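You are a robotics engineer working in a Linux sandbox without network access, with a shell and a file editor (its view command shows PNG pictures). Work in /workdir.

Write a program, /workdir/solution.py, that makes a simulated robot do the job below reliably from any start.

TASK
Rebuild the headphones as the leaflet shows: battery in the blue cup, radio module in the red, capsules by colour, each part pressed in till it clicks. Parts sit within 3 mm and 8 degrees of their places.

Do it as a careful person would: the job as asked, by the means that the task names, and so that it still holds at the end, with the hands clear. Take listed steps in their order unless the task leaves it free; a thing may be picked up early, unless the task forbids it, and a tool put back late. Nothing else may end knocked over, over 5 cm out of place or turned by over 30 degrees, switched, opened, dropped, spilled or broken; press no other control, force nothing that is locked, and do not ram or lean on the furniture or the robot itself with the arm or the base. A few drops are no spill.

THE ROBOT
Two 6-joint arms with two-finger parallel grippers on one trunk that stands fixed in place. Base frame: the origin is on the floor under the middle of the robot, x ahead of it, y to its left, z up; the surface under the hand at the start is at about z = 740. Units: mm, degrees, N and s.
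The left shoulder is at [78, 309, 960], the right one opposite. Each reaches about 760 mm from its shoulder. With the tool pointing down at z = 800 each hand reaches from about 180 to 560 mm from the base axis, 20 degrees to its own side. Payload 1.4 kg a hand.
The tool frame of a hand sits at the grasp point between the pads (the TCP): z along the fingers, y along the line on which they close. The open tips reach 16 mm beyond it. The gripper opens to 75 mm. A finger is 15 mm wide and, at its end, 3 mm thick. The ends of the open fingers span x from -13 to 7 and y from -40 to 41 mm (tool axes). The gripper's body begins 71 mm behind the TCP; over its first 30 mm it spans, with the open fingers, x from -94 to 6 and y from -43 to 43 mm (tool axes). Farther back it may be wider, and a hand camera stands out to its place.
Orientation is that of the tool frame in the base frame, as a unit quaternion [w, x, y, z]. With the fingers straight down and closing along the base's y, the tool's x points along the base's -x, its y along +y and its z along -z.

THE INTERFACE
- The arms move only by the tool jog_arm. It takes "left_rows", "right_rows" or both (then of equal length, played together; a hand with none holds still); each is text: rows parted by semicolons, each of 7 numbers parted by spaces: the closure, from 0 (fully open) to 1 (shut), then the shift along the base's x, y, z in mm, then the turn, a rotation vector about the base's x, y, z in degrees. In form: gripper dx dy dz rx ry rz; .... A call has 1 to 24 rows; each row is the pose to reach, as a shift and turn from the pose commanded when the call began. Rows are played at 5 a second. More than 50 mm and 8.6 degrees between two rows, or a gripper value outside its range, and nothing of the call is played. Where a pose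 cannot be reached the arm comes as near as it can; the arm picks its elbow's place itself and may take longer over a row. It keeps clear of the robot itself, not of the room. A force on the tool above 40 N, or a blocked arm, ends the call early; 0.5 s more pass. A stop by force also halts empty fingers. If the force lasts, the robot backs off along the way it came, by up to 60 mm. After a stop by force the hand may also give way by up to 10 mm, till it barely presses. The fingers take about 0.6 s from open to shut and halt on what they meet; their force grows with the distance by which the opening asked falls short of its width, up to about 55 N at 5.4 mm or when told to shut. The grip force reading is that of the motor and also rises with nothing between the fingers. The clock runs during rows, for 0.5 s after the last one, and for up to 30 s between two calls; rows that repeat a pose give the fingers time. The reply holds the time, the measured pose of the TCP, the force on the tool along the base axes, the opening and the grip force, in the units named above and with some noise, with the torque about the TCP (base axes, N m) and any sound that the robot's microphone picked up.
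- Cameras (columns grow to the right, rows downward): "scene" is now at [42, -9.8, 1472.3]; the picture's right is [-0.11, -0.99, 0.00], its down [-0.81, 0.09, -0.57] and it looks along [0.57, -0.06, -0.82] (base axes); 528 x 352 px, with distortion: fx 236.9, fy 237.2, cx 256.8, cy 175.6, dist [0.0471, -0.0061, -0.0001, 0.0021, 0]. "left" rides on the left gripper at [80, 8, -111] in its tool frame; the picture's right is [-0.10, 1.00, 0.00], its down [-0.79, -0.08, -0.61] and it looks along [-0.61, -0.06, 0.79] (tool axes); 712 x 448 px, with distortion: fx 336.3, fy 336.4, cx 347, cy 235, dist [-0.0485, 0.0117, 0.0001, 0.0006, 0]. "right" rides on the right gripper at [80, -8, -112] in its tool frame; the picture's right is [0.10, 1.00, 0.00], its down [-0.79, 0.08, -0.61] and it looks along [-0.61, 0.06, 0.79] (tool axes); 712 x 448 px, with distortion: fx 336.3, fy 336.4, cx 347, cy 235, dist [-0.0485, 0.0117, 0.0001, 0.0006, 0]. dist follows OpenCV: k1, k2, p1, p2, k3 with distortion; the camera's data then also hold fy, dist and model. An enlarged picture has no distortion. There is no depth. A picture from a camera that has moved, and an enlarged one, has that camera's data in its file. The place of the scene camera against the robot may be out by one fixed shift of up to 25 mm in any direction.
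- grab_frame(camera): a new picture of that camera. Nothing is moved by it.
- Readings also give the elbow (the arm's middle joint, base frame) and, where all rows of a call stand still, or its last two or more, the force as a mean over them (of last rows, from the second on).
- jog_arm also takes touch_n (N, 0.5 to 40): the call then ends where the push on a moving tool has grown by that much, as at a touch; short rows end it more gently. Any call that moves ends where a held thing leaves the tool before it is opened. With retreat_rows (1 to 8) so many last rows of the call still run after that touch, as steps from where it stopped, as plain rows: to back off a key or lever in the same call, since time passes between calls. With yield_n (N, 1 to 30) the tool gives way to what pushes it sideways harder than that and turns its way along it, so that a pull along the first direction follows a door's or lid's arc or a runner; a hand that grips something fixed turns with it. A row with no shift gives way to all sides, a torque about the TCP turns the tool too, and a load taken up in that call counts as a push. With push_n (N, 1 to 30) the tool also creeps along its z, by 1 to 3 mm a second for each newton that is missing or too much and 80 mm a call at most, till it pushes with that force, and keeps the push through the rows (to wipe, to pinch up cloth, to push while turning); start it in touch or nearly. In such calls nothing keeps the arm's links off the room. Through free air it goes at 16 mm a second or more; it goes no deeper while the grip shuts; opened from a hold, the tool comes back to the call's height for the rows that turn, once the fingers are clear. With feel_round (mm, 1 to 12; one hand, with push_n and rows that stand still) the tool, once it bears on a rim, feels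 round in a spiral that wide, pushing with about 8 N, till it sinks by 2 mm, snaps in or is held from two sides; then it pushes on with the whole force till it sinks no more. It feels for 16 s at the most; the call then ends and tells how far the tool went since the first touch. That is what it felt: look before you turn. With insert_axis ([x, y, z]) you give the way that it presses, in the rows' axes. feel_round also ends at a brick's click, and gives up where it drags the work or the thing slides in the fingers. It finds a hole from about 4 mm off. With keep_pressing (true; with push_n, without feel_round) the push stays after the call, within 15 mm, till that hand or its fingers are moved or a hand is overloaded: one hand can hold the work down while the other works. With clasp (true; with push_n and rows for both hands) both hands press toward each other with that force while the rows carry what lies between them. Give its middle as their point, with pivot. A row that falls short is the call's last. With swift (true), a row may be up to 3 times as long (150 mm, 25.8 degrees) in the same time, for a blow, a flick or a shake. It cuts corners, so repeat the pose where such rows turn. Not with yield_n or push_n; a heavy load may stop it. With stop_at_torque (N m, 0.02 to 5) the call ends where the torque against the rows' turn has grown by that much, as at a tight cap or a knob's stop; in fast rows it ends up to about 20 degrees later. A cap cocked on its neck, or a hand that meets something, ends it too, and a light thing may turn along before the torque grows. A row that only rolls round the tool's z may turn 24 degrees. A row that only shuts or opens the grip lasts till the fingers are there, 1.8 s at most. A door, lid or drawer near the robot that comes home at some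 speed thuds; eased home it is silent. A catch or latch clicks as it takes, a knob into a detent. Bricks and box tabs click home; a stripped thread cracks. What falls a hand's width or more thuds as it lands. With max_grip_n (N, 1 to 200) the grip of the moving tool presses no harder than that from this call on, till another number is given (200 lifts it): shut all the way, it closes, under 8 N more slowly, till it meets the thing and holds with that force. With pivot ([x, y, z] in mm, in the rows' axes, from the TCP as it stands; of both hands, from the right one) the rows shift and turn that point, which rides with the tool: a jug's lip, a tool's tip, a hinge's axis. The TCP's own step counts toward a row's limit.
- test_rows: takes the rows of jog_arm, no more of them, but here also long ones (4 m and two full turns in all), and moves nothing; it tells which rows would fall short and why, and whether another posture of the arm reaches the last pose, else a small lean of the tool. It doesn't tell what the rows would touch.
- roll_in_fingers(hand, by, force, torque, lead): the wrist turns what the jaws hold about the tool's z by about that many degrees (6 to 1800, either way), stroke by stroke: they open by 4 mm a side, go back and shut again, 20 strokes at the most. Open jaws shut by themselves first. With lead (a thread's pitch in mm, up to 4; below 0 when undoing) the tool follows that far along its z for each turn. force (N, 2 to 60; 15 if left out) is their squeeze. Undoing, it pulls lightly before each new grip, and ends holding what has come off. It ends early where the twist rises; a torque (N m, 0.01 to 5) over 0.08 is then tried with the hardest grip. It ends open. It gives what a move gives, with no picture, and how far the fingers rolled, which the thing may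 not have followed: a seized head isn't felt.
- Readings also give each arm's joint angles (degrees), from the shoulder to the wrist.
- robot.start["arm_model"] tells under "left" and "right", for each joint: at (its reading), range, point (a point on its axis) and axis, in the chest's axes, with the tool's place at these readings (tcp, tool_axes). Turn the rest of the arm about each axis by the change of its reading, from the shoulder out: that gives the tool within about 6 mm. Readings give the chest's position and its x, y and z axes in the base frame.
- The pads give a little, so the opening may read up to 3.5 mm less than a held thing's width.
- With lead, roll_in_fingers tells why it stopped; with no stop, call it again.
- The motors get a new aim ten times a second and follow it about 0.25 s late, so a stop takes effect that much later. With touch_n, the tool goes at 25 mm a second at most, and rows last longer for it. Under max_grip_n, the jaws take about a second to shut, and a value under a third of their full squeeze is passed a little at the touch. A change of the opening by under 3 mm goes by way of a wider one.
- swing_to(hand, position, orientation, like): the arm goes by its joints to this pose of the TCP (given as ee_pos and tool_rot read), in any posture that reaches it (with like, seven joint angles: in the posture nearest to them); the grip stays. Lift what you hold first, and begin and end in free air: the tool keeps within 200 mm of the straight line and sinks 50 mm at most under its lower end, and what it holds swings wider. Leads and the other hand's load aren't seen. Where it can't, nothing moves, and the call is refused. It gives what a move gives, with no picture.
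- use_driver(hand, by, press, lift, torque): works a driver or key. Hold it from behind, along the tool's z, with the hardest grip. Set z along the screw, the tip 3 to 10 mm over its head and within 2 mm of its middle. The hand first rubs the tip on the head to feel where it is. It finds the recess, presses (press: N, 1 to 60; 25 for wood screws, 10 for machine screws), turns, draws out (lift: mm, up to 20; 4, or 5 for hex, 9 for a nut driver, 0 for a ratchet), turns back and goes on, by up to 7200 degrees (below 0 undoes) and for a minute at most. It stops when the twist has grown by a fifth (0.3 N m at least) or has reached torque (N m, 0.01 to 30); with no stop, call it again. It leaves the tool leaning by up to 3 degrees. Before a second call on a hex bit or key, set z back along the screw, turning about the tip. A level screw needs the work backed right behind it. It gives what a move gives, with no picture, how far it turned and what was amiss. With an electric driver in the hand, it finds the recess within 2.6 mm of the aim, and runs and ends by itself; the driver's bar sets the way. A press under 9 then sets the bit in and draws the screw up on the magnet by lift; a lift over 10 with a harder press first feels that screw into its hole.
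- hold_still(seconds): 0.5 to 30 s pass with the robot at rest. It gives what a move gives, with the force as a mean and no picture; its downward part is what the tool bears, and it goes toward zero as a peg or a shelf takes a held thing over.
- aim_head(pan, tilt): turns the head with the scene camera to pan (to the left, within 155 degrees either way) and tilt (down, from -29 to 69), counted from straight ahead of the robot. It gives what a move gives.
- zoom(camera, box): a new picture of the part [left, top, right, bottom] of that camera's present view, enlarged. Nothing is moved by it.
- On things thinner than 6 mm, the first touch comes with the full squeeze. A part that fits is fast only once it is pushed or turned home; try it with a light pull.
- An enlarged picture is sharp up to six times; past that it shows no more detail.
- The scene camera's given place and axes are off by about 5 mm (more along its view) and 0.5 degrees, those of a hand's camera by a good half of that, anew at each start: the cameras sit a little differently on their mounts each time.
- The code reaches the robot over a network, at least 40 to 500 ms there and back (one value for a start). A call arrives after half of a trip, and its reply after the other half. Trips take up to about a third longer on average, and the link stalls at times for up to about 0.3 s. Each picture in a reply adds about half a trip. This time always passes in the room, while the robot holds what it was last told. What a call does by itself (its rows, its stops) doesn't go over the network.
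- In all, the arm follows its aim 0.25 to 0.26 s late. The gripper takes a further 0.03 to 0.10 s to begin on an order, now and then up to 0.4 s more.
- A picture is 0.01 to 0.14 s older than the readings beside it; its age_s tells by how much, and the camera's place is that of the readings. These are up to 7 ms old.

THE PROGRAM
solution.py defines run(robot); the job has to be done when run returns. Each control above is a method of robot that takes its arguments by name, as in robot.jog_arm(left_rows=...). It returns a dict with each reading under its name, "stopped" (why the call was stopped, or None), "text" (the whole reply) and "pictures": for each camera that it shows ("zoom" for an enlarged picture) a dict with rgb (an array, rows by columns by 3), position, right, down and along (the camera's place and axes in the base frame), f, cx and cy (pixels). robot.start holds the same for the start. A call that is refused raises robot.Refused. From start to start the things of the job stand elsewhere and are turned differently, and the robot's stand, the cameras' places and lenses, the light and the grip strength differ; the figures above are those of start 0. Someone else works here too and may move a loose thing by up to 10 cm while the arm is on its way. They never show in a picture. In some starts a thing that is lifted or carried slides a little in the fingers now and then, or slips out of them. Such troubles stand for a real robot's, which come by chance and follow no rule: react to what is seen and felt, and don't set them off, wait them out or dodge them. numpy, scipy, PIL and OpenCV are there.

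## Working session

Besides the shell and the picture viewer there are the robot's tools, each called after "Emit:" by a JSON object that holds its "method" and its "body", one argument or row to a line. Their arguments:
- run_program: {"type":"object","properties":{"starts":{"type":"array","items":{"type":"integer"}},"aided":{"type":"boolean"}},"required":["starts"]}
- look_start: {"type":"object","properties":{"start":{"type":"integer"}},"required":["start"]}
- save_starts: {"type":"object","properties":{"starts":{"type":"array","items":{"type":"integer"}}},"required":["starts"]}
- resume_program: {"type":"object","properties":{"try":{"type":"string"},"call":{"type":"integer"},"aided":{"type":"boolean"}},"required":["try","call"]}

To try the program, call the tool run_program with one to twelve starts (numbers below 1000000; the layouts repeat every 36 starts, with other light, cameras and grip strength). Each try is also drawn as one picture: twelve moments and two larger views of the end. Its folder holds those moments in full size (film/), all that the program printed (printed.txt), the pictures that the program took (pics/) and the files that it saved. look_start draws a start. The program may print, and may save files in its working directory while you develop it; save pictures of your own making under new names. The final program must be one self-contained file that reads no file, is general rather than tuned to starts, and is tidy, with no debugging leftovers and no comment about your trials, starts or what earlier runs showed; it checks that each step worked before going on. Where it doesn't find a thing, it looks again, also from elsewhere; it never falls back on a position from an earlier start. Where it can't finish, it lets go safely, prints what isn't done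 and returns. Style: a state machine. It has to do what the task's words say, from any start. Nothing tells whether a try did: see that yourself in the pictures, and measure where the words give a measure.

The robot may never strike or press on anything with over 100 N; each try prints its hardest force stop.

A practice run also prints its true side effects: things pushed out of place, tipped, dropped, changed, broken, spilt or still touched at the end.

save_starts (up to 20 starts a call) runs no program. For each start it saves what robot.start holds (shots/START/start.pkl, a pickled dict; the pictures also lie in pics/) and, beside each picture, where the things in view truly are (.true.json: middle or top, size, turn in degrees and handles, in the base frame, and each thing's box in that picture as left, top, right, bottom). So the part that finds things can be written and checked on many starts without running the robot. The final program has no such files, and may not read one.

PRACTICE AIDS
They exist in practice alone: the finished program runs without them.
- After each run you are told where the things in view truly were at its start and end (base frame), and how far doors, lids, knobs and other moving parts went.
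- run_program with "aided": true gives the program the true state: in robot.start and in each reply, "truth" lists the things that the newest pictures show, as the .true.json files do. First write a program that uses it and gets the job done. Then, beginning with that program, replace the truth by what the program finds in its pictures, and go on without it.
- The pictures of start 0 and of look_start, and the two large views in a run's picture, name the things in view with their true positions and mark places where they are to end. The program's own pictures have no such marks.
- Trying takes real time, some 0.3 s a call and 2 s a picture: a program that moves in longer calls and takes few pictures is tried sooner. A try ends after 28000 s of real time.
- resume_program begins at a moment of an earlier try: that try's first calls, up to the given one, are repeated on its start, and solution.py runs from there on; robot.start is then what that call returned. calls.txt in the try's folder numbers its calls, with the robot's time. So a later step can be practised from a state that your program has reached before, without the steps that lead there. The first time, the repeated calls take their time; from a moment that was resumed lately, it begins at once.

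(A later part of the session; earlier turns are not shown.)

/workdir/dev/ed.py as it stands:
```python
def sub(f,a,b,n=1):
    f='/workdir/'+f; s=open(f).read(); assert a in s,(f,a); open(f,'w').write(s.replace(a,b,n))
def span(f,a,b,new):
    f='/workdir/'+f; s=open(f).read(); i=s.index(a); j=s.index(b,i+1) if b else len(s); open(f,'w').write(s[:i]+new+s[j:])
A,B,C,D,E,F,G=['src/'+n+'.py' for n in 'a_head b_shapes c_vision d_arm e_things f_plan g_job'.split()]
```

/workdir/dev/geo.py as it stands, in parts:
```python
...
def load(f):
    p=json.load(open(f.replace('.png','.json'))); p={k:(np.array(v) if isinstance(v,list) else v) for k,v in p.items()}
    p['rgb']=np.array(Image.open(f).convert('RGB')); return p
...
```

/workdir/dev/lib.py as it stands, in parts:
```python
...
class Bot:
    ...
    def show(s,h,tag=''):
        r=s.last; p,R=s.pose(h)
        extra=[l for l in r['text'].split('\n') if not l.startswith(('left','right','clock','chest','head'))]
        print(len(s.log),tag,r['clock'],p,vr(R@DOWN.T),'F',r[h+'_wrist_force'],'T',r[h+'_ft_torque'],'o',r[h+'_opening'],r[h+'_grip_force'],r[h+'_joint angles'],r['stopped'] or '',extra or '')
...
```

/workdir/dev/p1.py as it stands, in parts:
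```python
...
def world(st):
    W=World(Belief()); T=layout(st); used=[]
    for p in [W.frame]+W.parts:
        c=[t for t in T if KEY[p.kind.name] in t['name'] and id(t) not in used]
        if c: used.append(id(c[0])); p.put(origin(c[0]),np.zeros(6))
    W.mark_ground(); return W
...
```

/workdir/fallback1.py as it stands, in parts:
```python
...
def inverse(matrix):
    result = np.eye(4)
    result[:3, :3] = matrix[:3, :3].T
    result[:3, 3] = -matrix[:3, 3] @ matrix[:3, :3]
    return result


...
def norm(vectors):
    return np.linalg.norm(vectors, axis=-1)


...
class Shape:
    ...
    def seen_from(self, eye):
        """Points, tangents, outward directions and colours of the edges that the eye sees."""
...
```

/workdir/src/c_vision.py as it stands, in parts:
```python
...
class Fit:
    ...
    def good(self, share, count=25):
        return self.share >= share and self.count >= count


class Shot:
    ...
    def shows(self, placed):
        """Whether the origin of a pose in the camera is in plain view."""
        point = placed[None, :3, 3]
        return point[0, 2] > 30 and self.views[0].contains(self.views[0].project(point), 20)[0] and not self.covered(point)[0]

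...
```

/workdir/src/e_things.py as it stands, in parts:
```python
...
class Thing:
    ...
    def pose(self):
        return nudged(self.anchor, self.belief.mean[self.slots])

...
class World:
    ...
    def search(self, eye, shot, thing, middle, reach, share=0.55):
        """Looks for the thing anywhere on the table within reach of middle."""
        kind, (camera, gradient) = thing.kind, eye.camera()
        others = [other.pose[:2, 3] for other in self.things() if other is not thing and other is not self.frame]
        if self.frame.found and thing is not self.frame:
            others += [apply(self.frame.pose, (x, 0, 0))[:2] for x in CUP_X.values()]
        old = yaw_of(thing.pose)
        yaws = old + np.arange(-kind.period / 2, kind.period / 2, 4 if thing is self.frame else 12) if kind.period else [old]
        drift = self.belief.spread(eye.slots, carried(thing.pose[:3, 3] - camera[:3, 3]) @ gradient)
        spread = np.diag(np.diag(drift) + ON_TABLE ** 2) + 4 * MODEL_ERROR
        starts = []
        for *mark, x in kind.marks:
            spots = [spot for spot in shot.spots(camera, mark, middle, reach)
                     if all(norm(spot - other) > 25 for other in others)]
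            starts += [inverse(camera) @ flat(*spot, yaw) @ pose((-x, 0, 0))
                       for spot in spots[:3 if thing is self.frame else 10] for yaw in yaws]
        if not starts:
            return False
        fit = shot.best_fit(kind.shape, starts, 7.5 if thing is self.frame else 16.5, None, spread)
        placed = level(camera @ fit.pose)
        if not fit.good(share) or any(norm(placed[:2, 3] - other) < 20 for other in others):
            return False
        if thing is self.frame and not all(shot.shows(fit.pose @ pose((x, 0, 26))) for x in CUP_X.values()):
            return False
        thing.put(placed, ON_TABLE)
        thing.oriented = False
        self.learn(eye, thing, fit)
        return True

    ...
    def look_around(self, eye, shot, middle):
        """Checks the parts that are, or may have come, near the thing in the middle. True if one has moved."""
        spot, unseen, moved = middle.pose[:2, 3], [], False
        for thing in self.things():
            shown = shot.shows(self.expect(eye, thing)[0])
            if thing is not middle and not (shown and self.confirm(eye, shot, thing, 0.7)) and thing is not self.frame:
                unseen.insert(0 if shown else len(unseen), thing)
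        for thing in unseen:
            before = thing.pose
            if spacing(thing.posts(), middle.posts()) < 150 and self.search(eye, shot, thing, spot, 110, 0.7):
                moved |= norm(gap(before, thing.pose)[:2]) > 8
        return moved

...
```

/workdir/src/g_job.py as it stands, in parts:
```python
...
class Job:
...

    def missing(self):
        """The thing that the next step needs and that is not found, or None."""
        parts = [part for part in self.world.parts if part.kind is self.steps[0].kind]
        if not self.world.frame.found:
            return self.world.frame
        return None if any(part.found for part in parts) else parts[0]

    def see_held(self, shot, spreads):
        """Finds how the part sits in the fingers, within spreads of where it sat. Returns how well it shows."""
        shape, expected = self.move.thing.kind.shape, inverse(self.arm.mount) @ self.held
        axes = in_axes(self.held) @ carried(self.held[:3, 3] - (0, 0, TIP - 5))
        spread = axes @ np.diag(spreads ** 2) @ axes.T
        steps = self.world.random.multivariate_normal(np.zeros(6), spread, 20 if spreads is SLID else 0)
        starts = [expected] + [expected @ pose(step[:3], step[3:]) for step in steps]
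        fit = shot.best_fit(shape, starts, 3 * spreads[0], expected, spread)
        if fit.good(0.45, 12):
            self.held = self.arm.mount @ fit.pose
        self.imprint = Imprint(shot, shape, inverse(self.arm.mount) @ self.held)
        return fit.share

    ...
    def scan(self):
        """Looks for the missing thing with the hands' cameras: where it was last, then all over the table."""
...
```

```bash
cd /workdir/dev; cat > e21.py <<'EOF'
from ed import *
sub(E,'''        if not fit.good(share) or any(norm(placed[:2, 3] - other) < 20 for other in others):
            return False
        if thing is self.frame and not all(shot.shows(fit.pose @ pose((x, 0, 26))) for x in CUP_X.values()):
            return False
''','''        edges = len(kind.shape.seen_from(inverse(fit.pose)[:3, 3])[0])
        if fit.count < share * edges or any(norm(placed[:2, 3] - other) < 20 for other in others):
            return False
''')
sub(E,'''"""Looks for the thing anywhere on the table within reach of middle."""''','''"""Looks for the thing on the table within reach of middle. That share of all its edges has to show."""''')
sub(E,'spot, 110, 0.7)','spot, 110, 0.65)')
span(G,'    def missing(self):','    def see_held','''    def missing(self):
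        """A thing to look for before going on, or None. One that is not needed yet gets a single scan."""
        lost = [thing for thing in [self.world.frame] + self.world.parts if not thing.found]
        at_hand = any(part.found and part.kind is self.steps[0].kind for part in self.world.parts)
        needed = [thing for thing in lost if thing is self.world.frame or thing.kind is self.steps[0].kind and not at_hand]
        return next(iter(needed if needed or self.scans else lost), None)

''')
EOF
python3 e21.py; cat x2.py; python3 - <<'EOF'
import pickle,glob
for f in sorted(glob.glob('/workdir/runs/028_*/drops.pkl')):
    D=pickle.load(open(f,'rb')); print(f,len(D),type(D[0]),[type(x) for x in D[0]] if not isinstance(D[0],dict) else D[0].keys())
EOF
grep -h "DROP" ../runs/028_*/log.txt | cut -c1-200; grep -l "left the tool" ../runs/*/log.txt
```

```text
"""forced drops, for pictures of fallen parts"""
from devjob import *
import os
def hook(L,job):
    x0=robot_x=L.start['left_ee_pos'][0]
    fr=[t for t in L.start['truth'] if 'frame' in t['name']][0]['centre']
    k={492:0,486:1,468:2,469:3,514:4,504:0,503:2,451:0}[int(fr[0])]
    rs=np.random.default_rng(int(fr[0])); data=[]; cnt={}
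    stage=lambda s:[i for i,g in enumerate(STAGES) if s in g][0]
    carry=Job.carry
    def drop(self):
        step=self.steps[0]; arm=self.arm; thing=self.move.thing; W=self.world
        if stage(step)<k or not self.move.step and stage(step)<4: return carry(self)
        height=W.obstacles()[:,3].max(initial=TABLE+W.frame.kind.height)+16
        over=stage(step)==k and self.move.step
        if over:
            T=self.destination(W.frame.pose); T=pose((*rs.normal(0,12 if k==0 else 16,2),0))@T
        else:
            pl,cr=self.planner.spare_places(thing); c=np.array([flat(*p[:2,3],yaw_of(thing.pose)) for p in pl])
            cost=hand_costs(arm.side,c@self.move.hold)+2*cr+abs(norm(c[:,:2,3]-thing.pose[:2,3])-80)/30
            T=c[cost.argmin()]@inverse(self.held)
        above=raised(T,height-(T@self.held)[2,3])
        d=unit((above[:3,3]-arm.tool[:3,3])*(1,1,0))
        arm.travel(pose(-60*d)@above,above[2,3])
        cl=1-(self.move.width+7)/75
        rows=';'.join('%.2f %.1f %.1f 0 0 0 0'%(1 if i<1 else cl,*(d[:2]*28*min(i+1,4))) for i in range(7))
        r=self.link.call('jog_arm',**{arm.side+'_rows':rows}); arm.note(r); arm.aim=arm.read
        self.let_go(); P=level(above@inverse(self.move.hold)); thing.put(P,ON_TABLE)
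        views=[]
        for turn in (0,50,-50):
            shot=self.view(P[:3,3]+15*UP,turn=turn)
            if shot:
                W.glance(self.arm,shot,thing); views.append((L.n,self.arm.camera()[0],shot.covers))
        tt=min(tr(L,thing.kind.name),key=lambda t:norm(np.subtract(t['centre'][:2],P[:2,3]))+99*(t['centre'][2]>760 and stage(step)>k),default=None)
        L.p('DROP',thing.kind.name,'over' if over else 'table',P[:2,3].round(),views[0][0],[(t['centre'],t.get('tilt'),t.get('foot_top_z')) for t in tr(L,thing.kind.name)])
        data.append(dict(kind=thing.kind.name,near=P,views=views,truth=tr(L,thing.kind.name),frame=W.frame.pose,done=len(W.done),ground=W.ground,others=[(p.kind.name,p.pose) for p in W.parts if p is not thing and p.found]))
        pickle.dump(data,open('drops.pkl','wb'))
        cnt[thing]=cnt.get(thing,0)+1
        if not over and tt and tt.get('tilt',0)<5 and tt['centre'][2]<755 and cnt[thing]<(4 if thing.kind.name in('cushion','blue capsule','red capsule') else 1) and W.look(self.arm,shot,thing): self.plans=0; return self.plan
        self.steps.pop(0); self.plans=0; W.parts.remove(thing)
        if tt: g=Thing(Kind('junk',thing.kind.shape,[],0,[(0,0,thing.kind.posts[0][2]+10,tt['foot_top_z'][1]-740)],[]),self.belief); g.put(flat(*tt['centre'][:2]),np.zeros(6)); W.parts.append(g)
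        return self.plan
    drop.__name__='carry'; Job.carry=drop
/workdir/runs/028_start58/drops.pkl 16 <class 'dict'> dict_keys(['kind', 'near', 'views', 'truth', 'frame', 'done', 'ground', 'others'])
/workdir/runs/028_start72/drops.pkl 17 <class 'dict'> dict_keys(['kind', 'near', 'views', 'truth', 'frame', 'done', 'ground', 'others'])
/workdir/runs/028_start73/drops.pkl 16 <class 'dict'> dict_keys(['kind', 'near', 'views', 'truth', 'frame', 'done', 'ground', 'others'])
/workdir/runs/028_start74/drops.pkl 8 <class 'dict'> dict_keys(['kind', 'near', 'views', 'truth', 'frame', 'done', 'ground', 'others'])
/workdir/runs/028_start76/drops.pkl 6 <class 'dict'> dict_keys(['kind', 'near', 'views', 'truth', 'frame', 'done', 'ground', 'others'])
/workdir/runs/028_start79/drops.pkl 1 <class 'dict'> dict_keys(['kind', 'near', 'views', 'truth', 'frame', 'done', 'ground', 'others'])
DROP battery over [464.  64.] 52 [([325.0, 79.0, 746.0], 0, [740.0, 753.0])]
DROP radio module over [468. -69.] 79 [([431.0, -165.0, 746.0], 0, [740.0, 753.0])]
DROP baffle ring table [446. 240.] 105 [([406.0, 263.0, 748.0], 0, [740.0, 756.0]), ([414.0, -247.0, 748.0], 0, [740.0, 756.0])]
DROP baffle ring table [ 469. -253.] 131 [([406.0, 263.0, 748.0], 0, [740.0, 756.0]), ([424.0, -243.0, 748.0], 0, [740.0, 756.0])]
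DROP blue capsule table [420. 162.] 158 [([412.0, 163.0, 748.0], 0, [740.0, 757.0])]
DROP blue capsule table [333. 158.] 183 [([370.0, 152.0, 748.0], 0, [740.0, 757.0])]
DROP blue capsule table [468. 169.] 208 [([425.0, 167.0, 748.0], 0, [740.0, 757.0])]
DROP blue capsule table [330. 168.] 233 [([337.0, 175.0, 748.0], 0, [740.0, 757.0])]
DROP red capsule table [ 327. -138.] 260 [([298.0, -140.0, 748.0], 0, [740.0, 757.0])]
DROP red capsule table [ 326. -160.] 285 [([327.0, -138.0, 748.0], 0, [740.0, 757.0])]
DROP red capsule table [ 325. -134.] 310 [([335.0, -171.0, 748.0], 0, [740.0, 757.0])]
DROP red capsule table [ 294. -132.] 338 [([325.0, -166.0, 748.0], 0, [740.0, 757.0])]
DROP ear pad table [570. 200.] 369 [([596.0, 235.0, 753.0], 0, [740.0, 766.0]), ([591.0, -276.0, 753.0], 0, [740.0, 766.0])]
DROP ear pad table [ 589. -213.] 397 [([596.0, 235.0, 753.0], 0, [740.0, 766.0]), ([593.0, -255.0, 753.0], 0, [740.0, 766.0])]
DROP cushion table [360. -76.] 443 [([336.0, -43.0, 753.0], 0, [740.0, 767.0])]
DROP cushion table [300. -28.] 467 [([324.0, -32.0, 751.0], 90, [740.0, 763.0])]
DROP battery over [413.  37.] 52 [([424.0, 49.0, 754.0], 14, [744.0, 765.0])]
DROP radio module over [427. -86.] 80 [([405.0, -32.0, 746.0], 180, [740.0, 753.0])]
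DROP baffle ring table [437. 187.] 107 [([443.0, 209.0, 748.0], 0, [740.0, 756.0]), ([302.0, -152.0, 748.0], 0, [740.0, 756.0])]
DROP baffle ring table [ 295. -114.] 136 [([443.0, 209.0, 748.0], 0, [740.0, 756.0]), ([296.0, -147.0, 748.0], 0, [740.0, 756.0])]
DROP blue capsule table [352. 107.] 161 [([337.0, 141.0, 748.0], 0, [740.0, 757.0])]
DROP blue capsule table [325. 176.] 186 [([333.0, 135.0, 748.0], 0, [740.0, 757.0])]
DROP blue capsule table [314. 176.] 211 [([333.0, 142.0, 749.0], 0, [740.0, 757.0])]
DROP blue capsule table [351. 129.] 236 [([322.0, 153.0, 748.0], 0, [740.0, 757.0])]
DROP red capsule table [ 379. -267.] 263 [([347.0, -263.0, 748.0], 0, [740.0, 757.0])]
DROP red capsule table [ 423. -241.] 288 [([380.0, -247.0, 748.0], 0, [740.0, 757.0])]
DROP red capsule table [ 417. -272.] 313 [([381.0, -253.0, 748.0], 0, [740.0, 757.0])]
DROP red capsule table [ 423. -227.] 339 [([397.0, -247.0, 748.0], 0, [740.0, 757.0])]
DROP ear pad table [568. 158.] 367 [([569.0, 206.0, 753.0], 0, [740.0, 766.0]), ([564.0, -249.0, 753.0], 0, [740.0, 766.0])]
DROP ear pad table [ 541. -227.] 395 [([569.0, 206.0, 753.0], 0, [740.0, 766.0]), ([564.0, -259.0, 753.0], 0, [740.0, 766.0])]
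DROP cushion table [285.   7.] 443 [([276.0, 26.0, 753.0], 0, [740.0, 767.0])]
DROP cushion table [289. -11.] 474 [([269.0, 18.0, 753.0], 0, [740.0, 767.0])]
DROP cushion table [290.  24.] 499 [([165.0, 0.0, 57.0], 90, [46.0, 69.0])]
DROP baffle ring over [426. -35.] 109 [([454.0, 6.0, 774.0], 0, [766.0, 782.0]), ([291.0, -74.0, 748.0], 0, [740.0, 756.0])]
DROP baffle ring over [ 432. -133.] 137 [([454.0, 6.0, 774.0], 0, [766.0, 782.0]), ([414.0, -116.0, 774.0], 0, [766.0, 782.0])]
DROP blue capsule table [278.  30.] 172 [([282.0, 81.0, 748.0], 0, [740.0, 757.0])]
DROP blue capsule table [272.  12.] 202 [([266.0, 47.0, 748.0], 0, [740.0, 757.0])]
DROP blue capsule table [252. -38.] 232 [([262.0, -4.0, 748.0], 0, [740.0, 757.0])]
DROP blue capsule table [292.  64.] 262 [([285.0, 18.0, 748.0], 0, [740.0, 757.0])]
DROP red capsule table [ 348. -266.] 289 [([345.0, -305.0, 748.0], 0, [740.0, 757.0])]
DROP red capsule table [ 347. -242.] 314 [([341.0, -284.0, 748.0], 0, [740.0, 757.0])]
DROP red capsule table [ 287. -227.] 339 [([325.0, -264.0, 748.0], 0, [740.0, 757.0])]
DROP red capsule table [ 310. -338.] 364 [([332.0, -304.0, 748.0], 0, [740.0, 757.0])]
DROP ear pad table [ 585. -245.] 389 [([655.0, 166.0, 753.0], 0, [740.0, 766.0]), ([577.0, -271.0, 753.0], 0, [740.0, 766.0])]
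DROP ear pad table [566. 156.] 417 [([613.0, 165.0, 753.0], 0, [740.0, 766.0]), ([577.0, -271.0, 753.0], 0, [740.0, 766.0])]
DROP cushion table [ 373. -326.] 486 [([428.0, -328.0, 753.0], 0, [740.0, 767.0])]
DROP cushion table [ 339. -315.] 511 [([380.0, -329.0, 753.0], 0, [740.0, 767.0])]
DROP cushion table [ 321. -253.] 536 [([325.0, -236.0, 753.0], 0, [740.0, 767.0])]
DROP cushion table [ 321. -282.] 561 [([323.0, -244.0, 753.0], 0, [740.0, 767.0])]
DROP blue capsule over [407. -57.] 176 [([324.0, 14.0, 748.0], 180, [740.0, 757.0])]
DROP red capsule over [ 412. -168.] 205 [([349.0, -249.0, 748.0], 0, [740.0, 757.0])]
DROP ear pad table [469.  89.] 233 [([503.0, 88.0, 753.0], 0, [740.0, 766.0]), ([490.0, -298.0, 753.0], 0, [740.0, 766.0])]
DROP ear pad table [ 486. -296.] 260 [([503.0, 88.0, 753.0], 0, [740.0, 766.0]), ([507.0, -294.0, 753.0], 0, [740.0, 766.0])]
DROP cushion table [254. 104.] 319 [([265.0, 63.0, 753.0], 0, [740.0, 767.0])]
DROP cushion table [344.  60.] 349 [([301.0, 63.0, 753.0], 0, [740.0, 767.0])]
DROP cushion table [266.  -7.] 379 [([276.0, 28.0, 753.0], 0, [740.0, 767.0])]
DROP cushion table [289. 106.] 409 [([281.0, 82.0, 753.0], 0, [740.0, 767.0])]
DROP ear pad over [416. 100.] 246 [([420.0, 119.0, 780.0], 42, [739.0, 822.0]), ([525.0, -186.0, 753.0], 0, [740.0, 766.0])]
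DROP ear pad over [446. -26.] 274 [([420.0, 119.0, 780.0], 42, [739.0, 821.0]), ([429.0, -93.0, 779.0], 41, [734.0, 824.0])]
DROP cushion table [285. -35.] 305 [([276.0, -54.0, 753.0], 0, [740.0, 767.0])]
DROP cushion table [282.  18.] 331 [([273.0, -2.0, 753.0], 0, [740.0, 767.0])]
DROP cushion table [276.  58.] 357 [([264.0, 32.0, 753.0], 0, [740.0, 767.0])]
DROP cushion table [273. -43.] 387 [([262.0, -13.0, 753.0], 0, [740.0, 767.0])]
DROP cushion over [ 544. -237.] 335 [([506.0, -214.0, 753.0], 0, [740.0, 767.0])]
../runs/027_start40/log.txt
../runs/030_start53/log.txt
../runs/032_start85/log.txt
```

```bash
cd /workdir; for d in 027_start40 030_start53; do grep -B12 -A3 "left the tool" runs/$d/log.txt | cut -c1-170; echo; done; grep -h "NOTE slid" runs/03*/log.txt runs/029*/log.txt; grep -c "STATE recover" runs/*/log.txt | grep -v ":0"
```

```text
    confirm ear pad True share 0.81 n 79 chi 0 [ 0.2 -0.5 -0.2 -0.  -0.  -0. ] at [ 532.2 -187.8  740. ] 4.4
  #267 t406 r n4 [0.49 -0.0 1.9 -26.7 0.1 0.4 0.1]  [497.6, -206.0, 792.3] F [-6.2, -0.9, 2.5] o 38.1  
  #269 grab_frame right
    confirm ear pad True share 0.80 n 71 chi 0 [-0.1  0.1  0.  -0.  -0.2  0. ] at [ 532.2 -187.8  740. ] 4.4
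STATE grasp real 491
  #270 t410 r n6 [0.49 -0.1 0.7 -22.0 0.1 0.1 0.3]  [498.1, -203.9, 770.9] F [-0.1, -0.1, 1.7] o 38.1  
  #271 t411 r n3 [1.00 0.0 0.0 0.0 0.0 0.0 0.0]  [497.9, -203.8, 770.6] F [-1.0, -0.6, 0.2] o 20.1  
STATE lift real 495
  #272 t413 r n4 [1.00 0.4 0.6 19.8 -0.2 -0.0 -0.2]  [494.8, -203.7, 781.1] F [0.0, -0.6, -1.7] o 19.7  
  #274 grab_frame right
    held True share 0.77 n 56 change [-2.   0.2 -0.6 -0.5  0.   1.1] vs nominal [-2.5  0.2  0.1 -0.5  0.   1.1]
STATE carry real 500
  #275 t418 r n14 [1.00 -88.8 131.2 59.1 0.4 0.2 32.5]  [407.1, -71.6, 844.1] F [0.1, -0.9, -0.4] o 0.3 stopped in row 14 (right hand): the held thing left the tool; the 
STATE recover real 503
  #276 t419 r n3 [0.49 0.0 0.0 0.0 0.0 0.0 0.0]  [407.3, -71.7, 844.1] F [-0.8, 0.0, 0.5] o 38.2  
  #277 t421 r n5 [0.49 0.3 -0.8 45.1 0.1 -0.1 -0.0]  [406.3, -72.5, 884.7] F [0.4, 0.0, -0.7] o 38.2  

    around frame False at [477.9  -9.4 740. ] 1.1 cpu 0.0
    around red capsule False at [ 281.6 -209.6  740. ] -3.4 cpu 0.0
    around ear pad False at [ 578.1 -196.6  740. ] -1.0 cpu 0.0
STATE grasp real 1517
  #728 t933 r n6 [0.39 0.0 0.0 -23.2 0.1 -0.0 0.3]  [405.6, -157.6, 764.4] F [-1.9, 0.2, 1.7] o 45.7  
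  #729 t934 r n3 [1.00 0.0 0.0 0.0 0.0 0.0 0.0]  [405.4, -158.0, 764.4] F [-0.1, -0.7, 0.7] o 24.6  
STATE lift real 1521
  #730 t935 r n4 [1.00 -0.6 -0.1 20.0 -0.1 -0.1 -0.4]  [400.8, -158.4, 777.7] F [0.8, -0.7, -2.0] o 24.6  
  #732 grab_frame right
    held True share 0.79 n 83 change [ 0.4  0.6 -0.1  0.1  0.1  0.1] vs nominal [-0.   0.6 -0.1  0.1  0.1  0.1]
STATE carry real 1526
  #733 t938 r n3 [1.00 -4.6 -0.4 37.6 -0.4 0.7 -0.3]  [398.9, -158.7, 816.5] F [-2.3, -1.7, -4.0] o 0.0  
  #734 t939 r n20 [1.00 -3.2 133.6 1.3 2.2 1.0 100.4]  [398.6, -159.5, 816.0] F [0.6, -0.4, 0.1] o 0.0 stopped in row 1 (right hand): the held thing left the tool; the co
    NOTE travel failed [ -4.  132.6   6.1   1.4  -0.4 100.3]
STATE recover real 1529
  #735 t940 r n3 [0.39 0.0 0.0 0.0 0.0 0.0 0.0]  [398.6, -159.5, 816.0] F [-1.0, -1.1, -0.1] o 45.7  

    NOTE slid [ 0.8 -0.1  1.4  0.3  0.1  0.2]
    NOTE slid [ 1.6 -0.3  5.3  0.5 -1.5 -0. ]
    NOTE slid [-0.1  0.3  2.5  0.3 -1.1  0.2]
    NOTE slid [ 0.7 -0.2  2.1  0.4 -0.2 -0.3]
runs/015_start3/log.txt:2
runs/027_start40/log.txt:1
runs/030_start53/log.txt:1
runs/032_start85/log.txt:1grep: runs/029*/log.txt: No such file or directory
```

Emit:
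{"method": "run_program", "body": {
  "starts": [77,78,81,82,84,86,87,89,91,92,94,95],
  "aided": true
}}

```text
start 77: the program ran to its end; ended at 553 s after 398 calls; force stops 0; side effects: none; picture: runs/033_start77/film.png
truly, at the start (base frame, mm): bare headphone frame middle [478.0, 28.0, 753.0], turned -83.0 degrees; headphone battery middle [234.0, 188.0, 746.0], turned -86.0 degrees; radio module middle [285.0, -23.0, 746.0], turned 115.0 degrees; baffle ring middle [403.0, 270.0, 748.0], turned -106.0 degrees; blue speaker capsule middle [293.0, 266.0, 748.0], turned 142.0 degrees; ear pad middle [535.0, 272.0, 753.0], turned -93.0 degrees; baffle ring middle [358.0, -190.0, 748.0], turned 118.0 degrees; red speaker capsule middle [251.0, -189.0, 748.0], turned 78.0 degrees; ear pad middle [482.0, -187.0, 753.0], turned -5.0 degrees; headband cushion middle [274.0, 61.0, 753.0], turned 178.0 degrees; wheelhouse roof middle [395.0, -322.0, 751.0], turned -70.0 degrees; wheelhouse middle [380.0, -395.0, 755.0], turned -105.0 degrees; deckhouse middle [525.0, -365.0, 755.0], turned -28.0 degrees
truly, at the end (base frame, mm): bare headphone frame middle [477.0, 29.0, 753.0], turned -81.0 degrees; baffle ring middle [412.0, 83.0, 769.0], turned 170.0 degrees; blue speaker capsule middle [412.0, 83.0, 778.0], turned 3.0 degrees; ear pad middle [412.0, 83.0, 788.0], turned -118.0 degrees; baffle ring middle [431.0, -42.0, 769.0], turned 94.0 degrees; red speaker capsule middle [431.0, -42.0, 778.0], turned -8.0 degrees; ear pad middle [431.0, -42.0, 788.0], turned -29.0 degrees; headband cushion middle [565.0, 42.0, 756.0], turned -81.0 degrees; blue tape gun middle [414.0, 499.0, 769.0], turned 10.0 degrees; wheelhouse middle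 [380.0, -395.0, 755.0], turned -105.0 degrees; model sea base middle [422.0, -620.0, 756.0], turned -90.0 degrees; brown carton right bottom flap middle [310.0, 710.0, 744.0], turned to -0.0 degrees (shut 90.0, open 0.0); brown carton back bottom flap middle [306.0, 740.0, 751.0], turned to 0.0 degrees (shut 90.0, open 0.0); brown carton right wall middle [390.0, 710.0, 744.0], turned to 2.0 degrees (shut 90.0, open 0.0); wheelhouse roof middle [395.0, -322.0, 751.0], turned -70.0 degrees; brown carton back wall middle [390.0, 740.0, 751.0], turned to 178.0 degrees (shut 90.0, open 0.0)
truly, parts that move: brown carton back wall turns from 90 (shut) to 0 (open) degrees: 178 at the start, 178 to 178 on the way, 178 at the end; brown carton right top flap turns from 90 (shut) to 0 (open) degrees: -0 at the start, -0 to -0 on the way, -0 at the end; brown carton back top flap turns from 90 (shut) to 0 (open) degrees: 0 at the start, 0 to 0 on the way, 0 at the end; brown carton right bottom flap turns from 90 (shut) to 0 (open) degrees: -0 at the start, -0 to -0 on the way, -0 at the end; brown carton back bottom flap turns from 90 (shut) to 0 (open) degrees: 0 at the start, 0 to 0 on the way, 0 at the end; brown carton right wall turns from 90 (shut) to 0 (open) degrees: 2 at the start, 2 to 2 on the way, 2 at the end
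The headphones are rebuilt.

start 78: the program ran to its end; ended at 560 s after 384 calls; force stops 0; side effects: none; picture: runs/033_start78/film.png
truly, at the start (base frame, mm): bare headphone frame middle [575.0, -19.0, 753.0], turned 3.0 degrees; headphone battery middle [426.0, -40.0, 746.0], turned -92.0 degrees; radio module middle [408.0, 21.0, 746.0], turned 45.0 degrees; baffle ring middle [481.0, 175.0, 748.0], turned 38.0 degrees; blue speaker capsule middle [353.0, 210.0, 748.0], turned 104.0 degrees; ear pad middle [608.0, 192.0, 753.0], turned 177.0 degrees; baffle ring middle [496.0, -198.0, 748.0], turned -107.0 degrees; red speaker capsule middle [389.0, -170.0, 748.0], turned -60.0 degrees; ear pad middle [634.0, -202.0, 753.0], turned 12.0 degrees; headband cushion middle [335.0, -7.0, 753.0], turned -85.0 degrees; wheelhouse roof middle [495.0, -422.0, 751.0], turned -70.0 degrees; brown carton right bottom flap middle [410.0, 610.0, 744.0], turned to -0.0 degrees (shut 90.0, open 0.0); brown carton back bottom flap middle [406.0, 640.0, 751.0], turned to 0.0 degrees (shut 90.0, open 0.0); blue tape gun middle [514.0, 399.0, 769.0], turned 10.0 degrees; wheelhouse middle [480.0, -495.0, 755.0], turned -105.0 degrees; brown carton right wall middle [490.0, 610.0, 744.0], turned to 2.0 degrees (shut 90.0, open 0.0)
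truly, at the end (base frame, mm): bare headphone frame middle [512.0, -30.0, 753.0], turned -22.0 degrees; baffle ring middle [433.0, -59.0, 769.0], turned 80.0 degrees; blue speaker capsule middle [433.0, -59.0, 778.0], turned 64.0 degrees; ear pad middle [433.0, -59.0, 788.0], turned 113.0 degrees; baffle ring middle [550.0, -105.0, 769.0], turned -27.0 degrees; red speaker capsule middle [550.0, -105.0, 778.0], turned -39.0 degrees; ear pad middle [550.0, -105.0, 788.0], turned -2.0 degrees; headband cushion middle [545.0, 52.0, 756.0], turned -22.0 degrees; brown carton back bottom flap middle [406.0, 640.0, 751.0], turned to 0.0 degrees (shut 90.0, open 0.0); wheelhouse middle [480.0, -495.0, 755.0], turned -105.0 degrees; brown carton back wall middle [490.0, 640.0, 751.0], turned to 178.0 degrees (shut 90.0, open 0.0); wheelhouse roof middle [495.0, -422.0, 751.0], turned -70.0 degrees; blue tape gun middle [514.0, 399.0, 769.0], turned 10.0 degrees; brown carton front bottom flap middle [406.0, 780.0, 742.0], turned to 0.0 degrees (shut 90.0, open 0.0); brown carton left bottom flap middle [410.0, 810.0, 748.0], turned to 0.0 degrees (shut 90.0, open 0.0); model sea base middle [522.0, -720.0, 756.0], turned -90.0 degrees
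truly, parts that move: brown carton right bottom flap turns from 90 (shut) to 0 (open) degrees: -0 at the start, -0 to -0 on the way, -0 at the end; brown carton back bottom flap turns from 90 (shut) to 0 (open) degrees: 0 at the start, 0 to 0 on the way, 0 at the end; brown carton right wall turns from 90 (shut) to 0 (open) degrees: 2 at the start, 2 to 2 on the way, 2 at the end; brown carton back wall turns from 90 (shut) to 0 (open) degrees: 178 at the start, 178 to 178 on the way, 178 at the end; brown carton front bottom flap turns from 90 (shut) to 0 (open) degrees: 0 at the start, 0 to 0 on the way, 0 at the end; brown carton left bottom flap turns from 90 (shut) to 0 (open) degrees: 0 at the start, 0 to 0 on the way, 0 at the end; brown carton back top flap turns from 90 (shut) to 0 (open) degrees: 0 at the start, 0 to 0 on the way, 0 at the end
The headphones are rebuilt.

start 81: the program ran to its end; ended at 513 s after 379 calls; force stops 0; side effects: none; picture: runs/033_start81/film.png
truly, at the start (base frame, mm): bare headphone frame middle [574.0, -11.0, 753.0], turned 8.0 degrees; headphone battery middle [401.0, 43.0, 746.0], turned 82.0 degrees; radio module middle [382.0, -176.0, 746.0], turned -92.0 degrees; baffle ring middle [503.0, 210.0, 748.0], turned -84.0 degrees; blue speaker capsule middle [373.0, 214.0, 748.0], turned 45.0 degrees; ear pad middle [630.0, 204.0, 753.0], turned -172.0 degrees; baffle ring middle [459.0, -201.0, 748.0], turned -95.0 degrees; red speaker capsule middle [349.0, -236.0, 748.0], turned 91.0 degrees; ear pad middle [630.0, -194.0, 753.0], turned 95.0 degrees; headband cushion middle [384.0, 123.0, 753.0], turned 50.0 degrees; wheelhouse roof middle [495.0, -372.0, 751.0], turned -70.0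 degrees; blue tape gun middle [514.0, 449.0, 769.0], turned 10.0 degrees; wheelhouse middle [480.0, -445.0, 755.0], turned -105.0 degrees; brown carton right bottom flap middle [410.0, 660.0, 744.0], turned to -0.0 degrees (shut 90.0, open 0.0); brown carton back bottom flap middle [406.0, 690.0, 751.0], turned to 0.0 degrees (shut 90.0, open 0.0); brown carton right wall middle [490.0, 660.0, 744.0], turned to 2.0 degrees (shut 90.0, open 0.0)
truly, at the end (base frame, mm): bare headphone frame middle [464.0, -16.0, 753.0], turned -49.0 degrees; baffle ring middle [381.0, -4.0, 769.0], turned -114.0 degrees; blue speaker capsule middle [381.0, -4.0, 778.0], turned -59.0 degrees; ear pad middle [381.0, -4.0, 788.0], turned 119.0 degrees; baffle ring middle [463.0, -100.0, 769.0], turned -128.0 degrees; red speaker capsule middle [463.0, -100.0, 778.0], turned -176.0 degrees; ear pad middle [463.0, -100.0, 788.0], turned 30.0 degrees; headband cushion middle [531.0, 42.0, 756.0], turned -49.0 degrees; brown carton right bottom flap middle [410.0, 660.0, 744.0], turned to -0.0 degrees (shut 90.0, open 0.0); brown carton back bottom flap middle [406.0, 690.0, 751.0], turned to 0.0 degrees (shut 90.0, open 0.0); wheelhouse middle [480.0, -445.0, 755.0], turned -105.0 degrees; brown carton right wall middle [490.0, 660.0, 744.0], turned to 2.0 degrees (shut 90.0, open 0.0); blue tape gun middle [514.0, 449.0, 769.0], turned 10.0 degrees; wheelhouse roof middle [495.0, -372.0, 751.0], turned -70.0 degrees; brown carton back wall middle [490.0, 690.0, 751.0], turned to 178.0 degrees (shut 90.0, open 0.0); model sea base middle [522.0, -670.0, 756.0], turned -90.0 degrees
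truly, parts that move: brown carton right bottom flap turns from 90 (shut) to 0 (open) degrees: -0 at the start, -0 to -0 on the way, -0 at the end; brown carton back bottom flap turns from 90 (shut) to 0 (open) degrees: 0 at the start, 0 to 0 on the way, 0 at the end; brown carton right wall turns from 90 (shut) to 0 (open) degrees: 2 at the start, 2 to 2 on the way, 2 at the end; brown carton back wall turns from 90 (shut) to 0 (open) degrees: 178 at the start, 178 to 178 on the way, 178 at the end; brown carton front bottom flap turns from 90 (shut) to 0 (open) degrees: 0 at the start, 0 to 0 on the way, 0 at the end
The headphones are rebuilt.

start 82: the program ran to its end; ended at 531 s after 374 calls; force stops 0; side effects: none; picture: runs/033_start82/film.png
truly, at the start (base frame, mm): bare headphone frame middle [556.0, -98.0, 753.0], turned -88.0 degrees; headphone battery middle [387.0, 43.0, 746.0], turned -165.0 degrees; radio module middle [397.0, -275.0, 746.0], turned 31.0 degrees; baffle ring middle [508.0, 103.0, 748.0], turned -88.0 degrees; blue speaker capsule middle [401.0, 104.0, 748.0], turned 76.0 degrees; ear pad middle [617.0, 92.0, 753.0], turned -92.0 degrees; baffle ring middle [393.0, -126.0, 748.0], turned 95.0 degrees; red speaker capsule middle [502.0, -338.0, 748.0], turned 87.0 degrees; ear pad middle [598.0, -285.0, 753.0], turned -176.0 degrees; headband cushion middle [355.0, -18.0, 753.0], turned -176.0 degrees; brown carton right bottom flap middle [410.0, 560.0, 744.0], turned to -0.0 degrees (shut 90.0, open 0.0); brown carton back bottom flap middle [406.0, 590.0, 751.0], turned to 0.0 degrees (shut 90.0, open 0.0); blue tape gun middle [514.0, 349.0, 769.0], turned 10.0 degrees; brown carton right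 wall middle [490.0, 560.0, 744.0], turned to 2.0 degrees (shut 90.0, open 0.0); brown carton back wall middle [490.0, 590.0, 751.0], turned to 178.0 degrees (shut 90.0, open 0.0); wheelhouse roof middle [495.0, -472.0, 751.0], turned -70.0 degrees
truly, at the end (base frame, mm): bare headphone frame middle [469.0, -147.0, 753.0], turned -169.0 degrees; baffle ring middle [521.0, -80.0, 769.0], turned -134.0 degrees; blue speaker capsule middle [521.0, -80.0, 778.0], turned -14.0 degrees; ear pad middle [521.0, -80.0, 788.0], turned 133.0 degrees; red speaker capsule middle [397.0, -104.0, 778.0], turned 57.0 degrees; ear pad middle [397.0, -104.0, 788.0], turned 80.0 degrees; headband cushion middle [486.0, -234.0, 756.0], turned -169.0 degrees; brown carton back bottom flap middle [406.0, 590.0, 751.0], turned to 0.0 degrees (shut 90.0, open 0.0); wheelhouse middle [480.0, -545.0, 755.0], turned -105.0 degrees; brown carton back wall middle [490.0, 590.0, 751.0], turned to 178.0 degrees (shut 90.0, open 0.0); wheelhouse roof middle [495.0, -472.0, 751.0], turned -70.0 degrees; brown carton front bottom flap middle [406.0, 730.0, 742.0], turned to 0.0 degrees (shut 90.0, open 0.0); brown carton left bottom flap middle [410.0, 760.0, 748.0], turned to 0.0 degrees (shut 90.0, open 0.0); blue tape gun middle [514.0, 349.0, 769.0], turned 10.0 degrees; brown carton back top flap middle [574.0, 590.0, 751.0], turned to 0.0 degrees (shut 90.0, open 0.0); brown carton left wall middle [490.0, 760.0, 748.0], turned to 2.0 degrees (shut 90.0, open 0.0)
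truly, parts that move: brown carton right bottom flap turns from 90 (shut) to 0 (open) degrees: -0 at the start, -0 to -0 on the way, -0 at the end; brown carton back bottom flap turns from 90 (shut) to 0 (open) degrees: 0 at the start, 0 to 0 on the way, 0 at the end; brown carton right wall turns from 90 (shut) to 0 (open) degrees: 2 at the start, 2 to 2 on the way, 2 at the end; brown carton back wall turns from 90 (shut) to 0 (open) degrees: 178 at the start, 178 to 178 on the way, 178 at the end; brown carton front bottom flap turns from 90 (shut) to 0 (open) degrees: 0 at the start, 0 to 0 on the way, 0 at the end; brown carton left bottom flap turns from 90 (shut) to 0 (open) degrees: 0 at the start, 0 to 0 on the way, 0 at the end; brown carton back top flap turns from 90 (shut) to 0 (open) degrees: 0 at the start, 0 to 0 on the way, 0 at the end; brown carton left wall turns from 90 (shut) to 0 (open) degrees: 2 at the start, 2 to 2 on the way, 2 at the end
The headphones are rebuilt.

start 84: the program ran to its end; ended at 612 s after 448 calls; force stops 0; side effects: none; picture: runs/033_start84/film.png
truly, at the start (base frame, mm): bare headphone frame middle [491.0, -49.0, 753.0], turned 92.0 degrees; headphone battery middle [295.0, 42.0, 746.0], turned 105.0 degrees; radio module middle [359.0, -177.0, 746.0], turned -103.0 degrees; baffle ring middle [313.0, 230.0, 748.0], turned 2.0 degrees; blue speaker capsule middle [326.0, 122.0, 748.0], turned 167.0 degrees; ear pad middle [504.0, 207.0, 753.0], turned -164.0 degrees; baffle ring middle [419.0, -296.0, 748.0], turned 65.0 degrees; red speaker capsule middle [297.0, -256.0, 748.0], turned 132.0 degrees; ear pad middle [583.0, -274.0, 753.0], turned -138.0 degrees; headband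 cushion middle [335.0, -83.0, 753.0], turned -96.0 degrees; wheelhouse roof middle [445.0, -422.0, 751.0], turned -70.0 degrees; wheelhouse middle [430.0, -495.0, 755.0], turned -105.0 degrees; deckhouse middle [575.0, -465.0, 755.0], turned -28.0 degrees
truly, at the end (base frame, mm): bare headphone frame middle [494.0, -49.0, 753.0], turned 91.0 degrees; baffle ring middle [549.0, 15.0, 769.0], turned 54.0 degrees; blue speaker capsule middle [552.0, -111.0, 778.0], turned 149.0 degrees; ear pad middle [549.0, 15.0, 788.0], turned -174.0 degrees; baffle ring middle [552.0, -111.0, 769.0], turned 120.0 degrees; red speaker capsule middle [549.0, 15.0, 778.0], turned 86.0 degrees; ear pad middle [552.0, -111.0, 788.0], turned -125.0 degrees; headband cushion middle [406.0, -51.0, 756.0], turned 91.0 degrees; brown carton right bottom flap middle [360.0, 610.0, 744.0], turned to -0.0 degrees (shut 90.0, open 0.0); brown carton back bottom flap middle [356.0, 640.0, 751.0], turned to 0.0 degrees (shut 90.0, open 0.0); wheelhouse middle [430.0, -495.0, 755.0], turned -105.0 degrees; brown carton right wall middle [440.0, 610.0, 744.0], turned to 2.0 degrees (shut 90.0, open 0.0); brown carton back wall middle [440.0, 640.0, 751.0], turned to 178.0 degrees (shut 90.0, open 0.0); wheelhouse roof middle [445.0, -422.0, 751.0], turned -70.0 degrees; blue tape gun middle [464.0, 399.0, 769.0], turned 10.0 degrees; brown carton front bottom flap middle [356.0, 780.0, 742.0], turned to 0.0 degrees (shut 90.0, open 0.0)
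truly, parts that move: brown carton right bottom flap turns from 90 (shut) to 0 (open) degrees: -0 at the start, -0 to -0 on the way, -0 at the end; brown carton back bottom flap turns from 90 (shut) to 0 (open) degrees: 0 at the start, 0 to 0 on the way, 0 at the end; brown carton right wall turns from 90 (shut) to 0 (open) degrees: 2 at the start, 2 to 2 on the way, 2 at the end; brown carton back wall turns from 90 (shut) to 0 (open) degrees: 178 at the start, 178 to 178 on the way, 178 at the end; brown carton front bottom flap turns from 90 (shut) to 0 (open) degrees: 0 at the start, 0 to 0 on the way, 0 at the end
The headphones are rebuilt.

start 86: the program ran to its end; ended at 570 s after 368 calls; force stops 0; side effects: none; picture: runs/033_start86/film.png
truly, at the start (base frame, mm): bare headphone frame middle [472.0, -97.0, 753.0], turned -81.0 degrees; headphone battery middle [273.0, 86.0, 746.0], turned -132.0 degrees; radio module middle [247.0, -100.0, 746.0], turned 46.0 degrees; baffle ring middle [399.0, 102.0, 748.0], turned 81.0 degrees; blue speaker capsule middle [303.0, 187.0, 748.0], turned -115.0 degrees; ear pad middle [530.0, 115.0, 753.0], turned -86.0 degrees; baffle ring middle [358.0, -363.0, 748.0], turned -96.0 degrees; red speaker capsule middle [306.0, -262.0, 748.0], turned -86.0 degrees; ear pad middle [494.0, -328.0, 753.0], turned -79.0 degrees; headband cushion middle [311.0, -118.0, 753.0], turned -101.0 degrees; wheelhouse roof middle [395.0, -472.0, 751.0], turned -70.0 degrees; wheelhouse middle [380.0, -545.0, 755.0], turned -105.0 degrees; blue tape gun middle [414.0, 349.0, 769.0], turned 10.0 degrees; deckhouse middle [525.0, -515.0, 755.0], turned -28.0 degrees
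truly, at the end (base frame, mm): bare headphone frame middle [444.0, -218.0, 753.0], turned -145.0 degrees; baffle ring middle [464.0, -136.0, 769.0], turned -106.0 degrees; blue speaker capsule middle [464.0, -136.0, 778.0], turned 41.0 degrees; ear pad middle [464.0, -136.0, 788.0], turned -172.0 degrees; baffle ring middle [360.0, -208.0, 769.0], turned 152.0 degrees; red speaker capsule middle [360.0, -208.0, 778.0], turned 161.0 degrees; ear pad middle [360.0, -208.0, 788.0], turned -120.0 degrees; headband cushion middle [494.0, -290.0, 756.0], turned -145.0 degrees; brown carton back bottom flap middle [306.0, 590.0, 751.0], turned to 0.0 degrees (shut 90.0, open 0.0); wheelhouse middle [380.0, -545.0, 755.0], turned -105.0 degrees; wheelhouse roof middle [395.0, -472.0, 751.0], turned -70.0 degrees; brown carton back wall middle [390.0, 590.0, 751.0], turned to 178.0 degrees (shut 90.0, open 0.0); brown carton front bottom flap middle [306.0, 730.0, 742.0], turned to 0.0 degrees (shut 90.0, open 0.0); blue tape gun middle [414.0, 349.0, 769.0], turned 10.0 degrees; brown carton back top flap middle [474.0, 590.0, 751.0], turned to 0.0 degrees (shut 90.0, open 0.0); brown carton left bottom flap middle [310.0, 760.0, 748.0], turned to 0.0 degrees (shut 90.0, open 0.0)
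truly, parts that move: brown carton back wall turns from 90 (shut) to 0 (open) degrees: 178 at the start, 178 to 178 on the way, 178 at the end; brown carton front bottom flap turns from 90 (shut) to 0 (open) degrees: 0 at the start, 0 to 0 on the way, 0 at the end; brown carton right top flap turns from 90 (shut) to 0 (open) degrees: -0 at the start, -0 to -0 on the way, -0 at the end; brown carton back top flap turns from 90 (shut) to 0 (open) degrees: 0 at the start, 0 to 0 on the way, 0 at the end; brown carton left bottom flap turns from 90 (shut) to 0 (open) degrees: 0 at the start, 0 to 0 on the way, 0 at the end; brown carton back bottom flap turns from 90 (shut) to 0 (open) degrees: 0 at the start, 0 to 0 on the way, 0 at the end; brown carton right wall turns from 90 (shut) to 0 (open) degrees: 2 at the start, 2 to 2 on the way, 2 at the end; brown carton right bottom flap turns from 90 (shut) to 0 (open) degrees: -0 at the start, -0 to -0 on the way, -0 at the end
The headphones are rebuilt.

start 87: the program ran to its end; ended at 542 s after 389 calls; force stops 0; side effects: none; picture: runs/033_start87/film.png
truly, at the start (base frame, mm): bare headphone frame middle [503.0, -70.0, 753.0], turned -87.0 degrees; headphone battery middle [339.0, 40.0, 746.0], turned -14.0 degrees; radio module middle [486.0, -231.0, 746.0], turned -13.0 degrees; baffle ring middle [402.0, 226.0, 748.0], turned -92.0 degrees; blue speaker capsule middle [379.0, 110.0, 748.0], turned -54.0 degrees; ear pad middle [539.0, 169.0, 753.0], turned 145.0 degrees; baffle ring middle [394.0, -249.0, 748.0], turned -107.0 degrees; red speaker capsule middle [281.0, -227.0, 748.0], turned 167.0 degrees; ear pad middle [596.0, -306.0, 753.0], turned -27.0 degrees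; headband cushion middle [339.0, -24.0, 753.0], turned 10.0 degrees; wheelhouse roof middle [445.0, -422.0, 751.0], turned -70.0 degrees; wheelhouse middle [430.0, -495.0, 755.0], turned -105.0 degrees; deckhouse middle [575.0, -465.0, 755.0], turned -28.0 degrees
truly, at the end (base frame, mm): bare headphone frame middle [443.0, -188.0, 753.0], turned -18.0 degrees; baffle ring middle [366.0, -222.0, 769.0], turned 8.0 degrees; blue speaker capsule middle [366.0, -222.0, 778.0], turned 73.0 degrees; ear pad middle [366.0, -222.0, 788.0], turned -167.0 degrees; baffle ring middle [486.0, -261.0, 769.0], turned -68.0 degrees; red speaker capsule middle [486.0, -261.0, 778.0], turned -158.0 degrees; ear pad middle [486.0, -261.0, 788.0], turned 111.0 degrees; headband cushion middle [471.0, -104.0, 756.0], turned -18.0 degrees; brown carton right bottom flap middle [360.0, 610.0, 744.0], turned to -0.0 degrees (shut 90.0, open 0.0); brown carton back bottom flap middle [356.0, 640.0, 751.0], turned to 0.0 degrees (shut 90.0, open 0.0); wheelhouse middle [430.0, -495.0, 755.0], turned -105.0 degrees; brown carton right wall middle [440.0, 610.0, 744.0], turned to 2.0 degrees (shut 90.0, open 0.0); brown carton back wall middle [440.0, 640.0, 751.0], turned to 178.0 degrees (shut 90.0, open 0.0); wheelhouse roof middle [445.0, -422.0, 751.0], turned -70.0 degrees; blue tape gun middle [464.0, 399.0, 769.0], turned 10.0 degrees; brown carton front bottom flap middle [356.0, 780.0, 742.0], turned to 0.0 degrees (shut 90.0, open 0.0)
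truly, parts that move: brown carton right bottom flap turns from 90 (shut) to 0 (open) degrees: -0 at the start, -0 to -0 on the way, -0 at the end; brown carton back bottom flap turns from 90 (shut) to 0 (open) degrees: 0 at the start, 0 to 0 on the way, 0 at the end; brown carton right wall turns from 90 (shut) to 0 (open) degrees: 2 at the start, 2 to 2 on the way, 2 at the end; brown carton back wall turns from 90 (shut) to 0 (open) degrees: 178 at the start, 178 to 178 on the way, 178 at the end; brown carton front bottom flap turns from 90 (shut) to 0 (open) degrees: 0 at the start, 0 to 0 on the way, 0 at the end
The headphones are rebuilt.

start 89: the program ran to its end; ended at 486 s after 359 calls; force stops 0; side effects: none; picture: runs/033_start89/film.png
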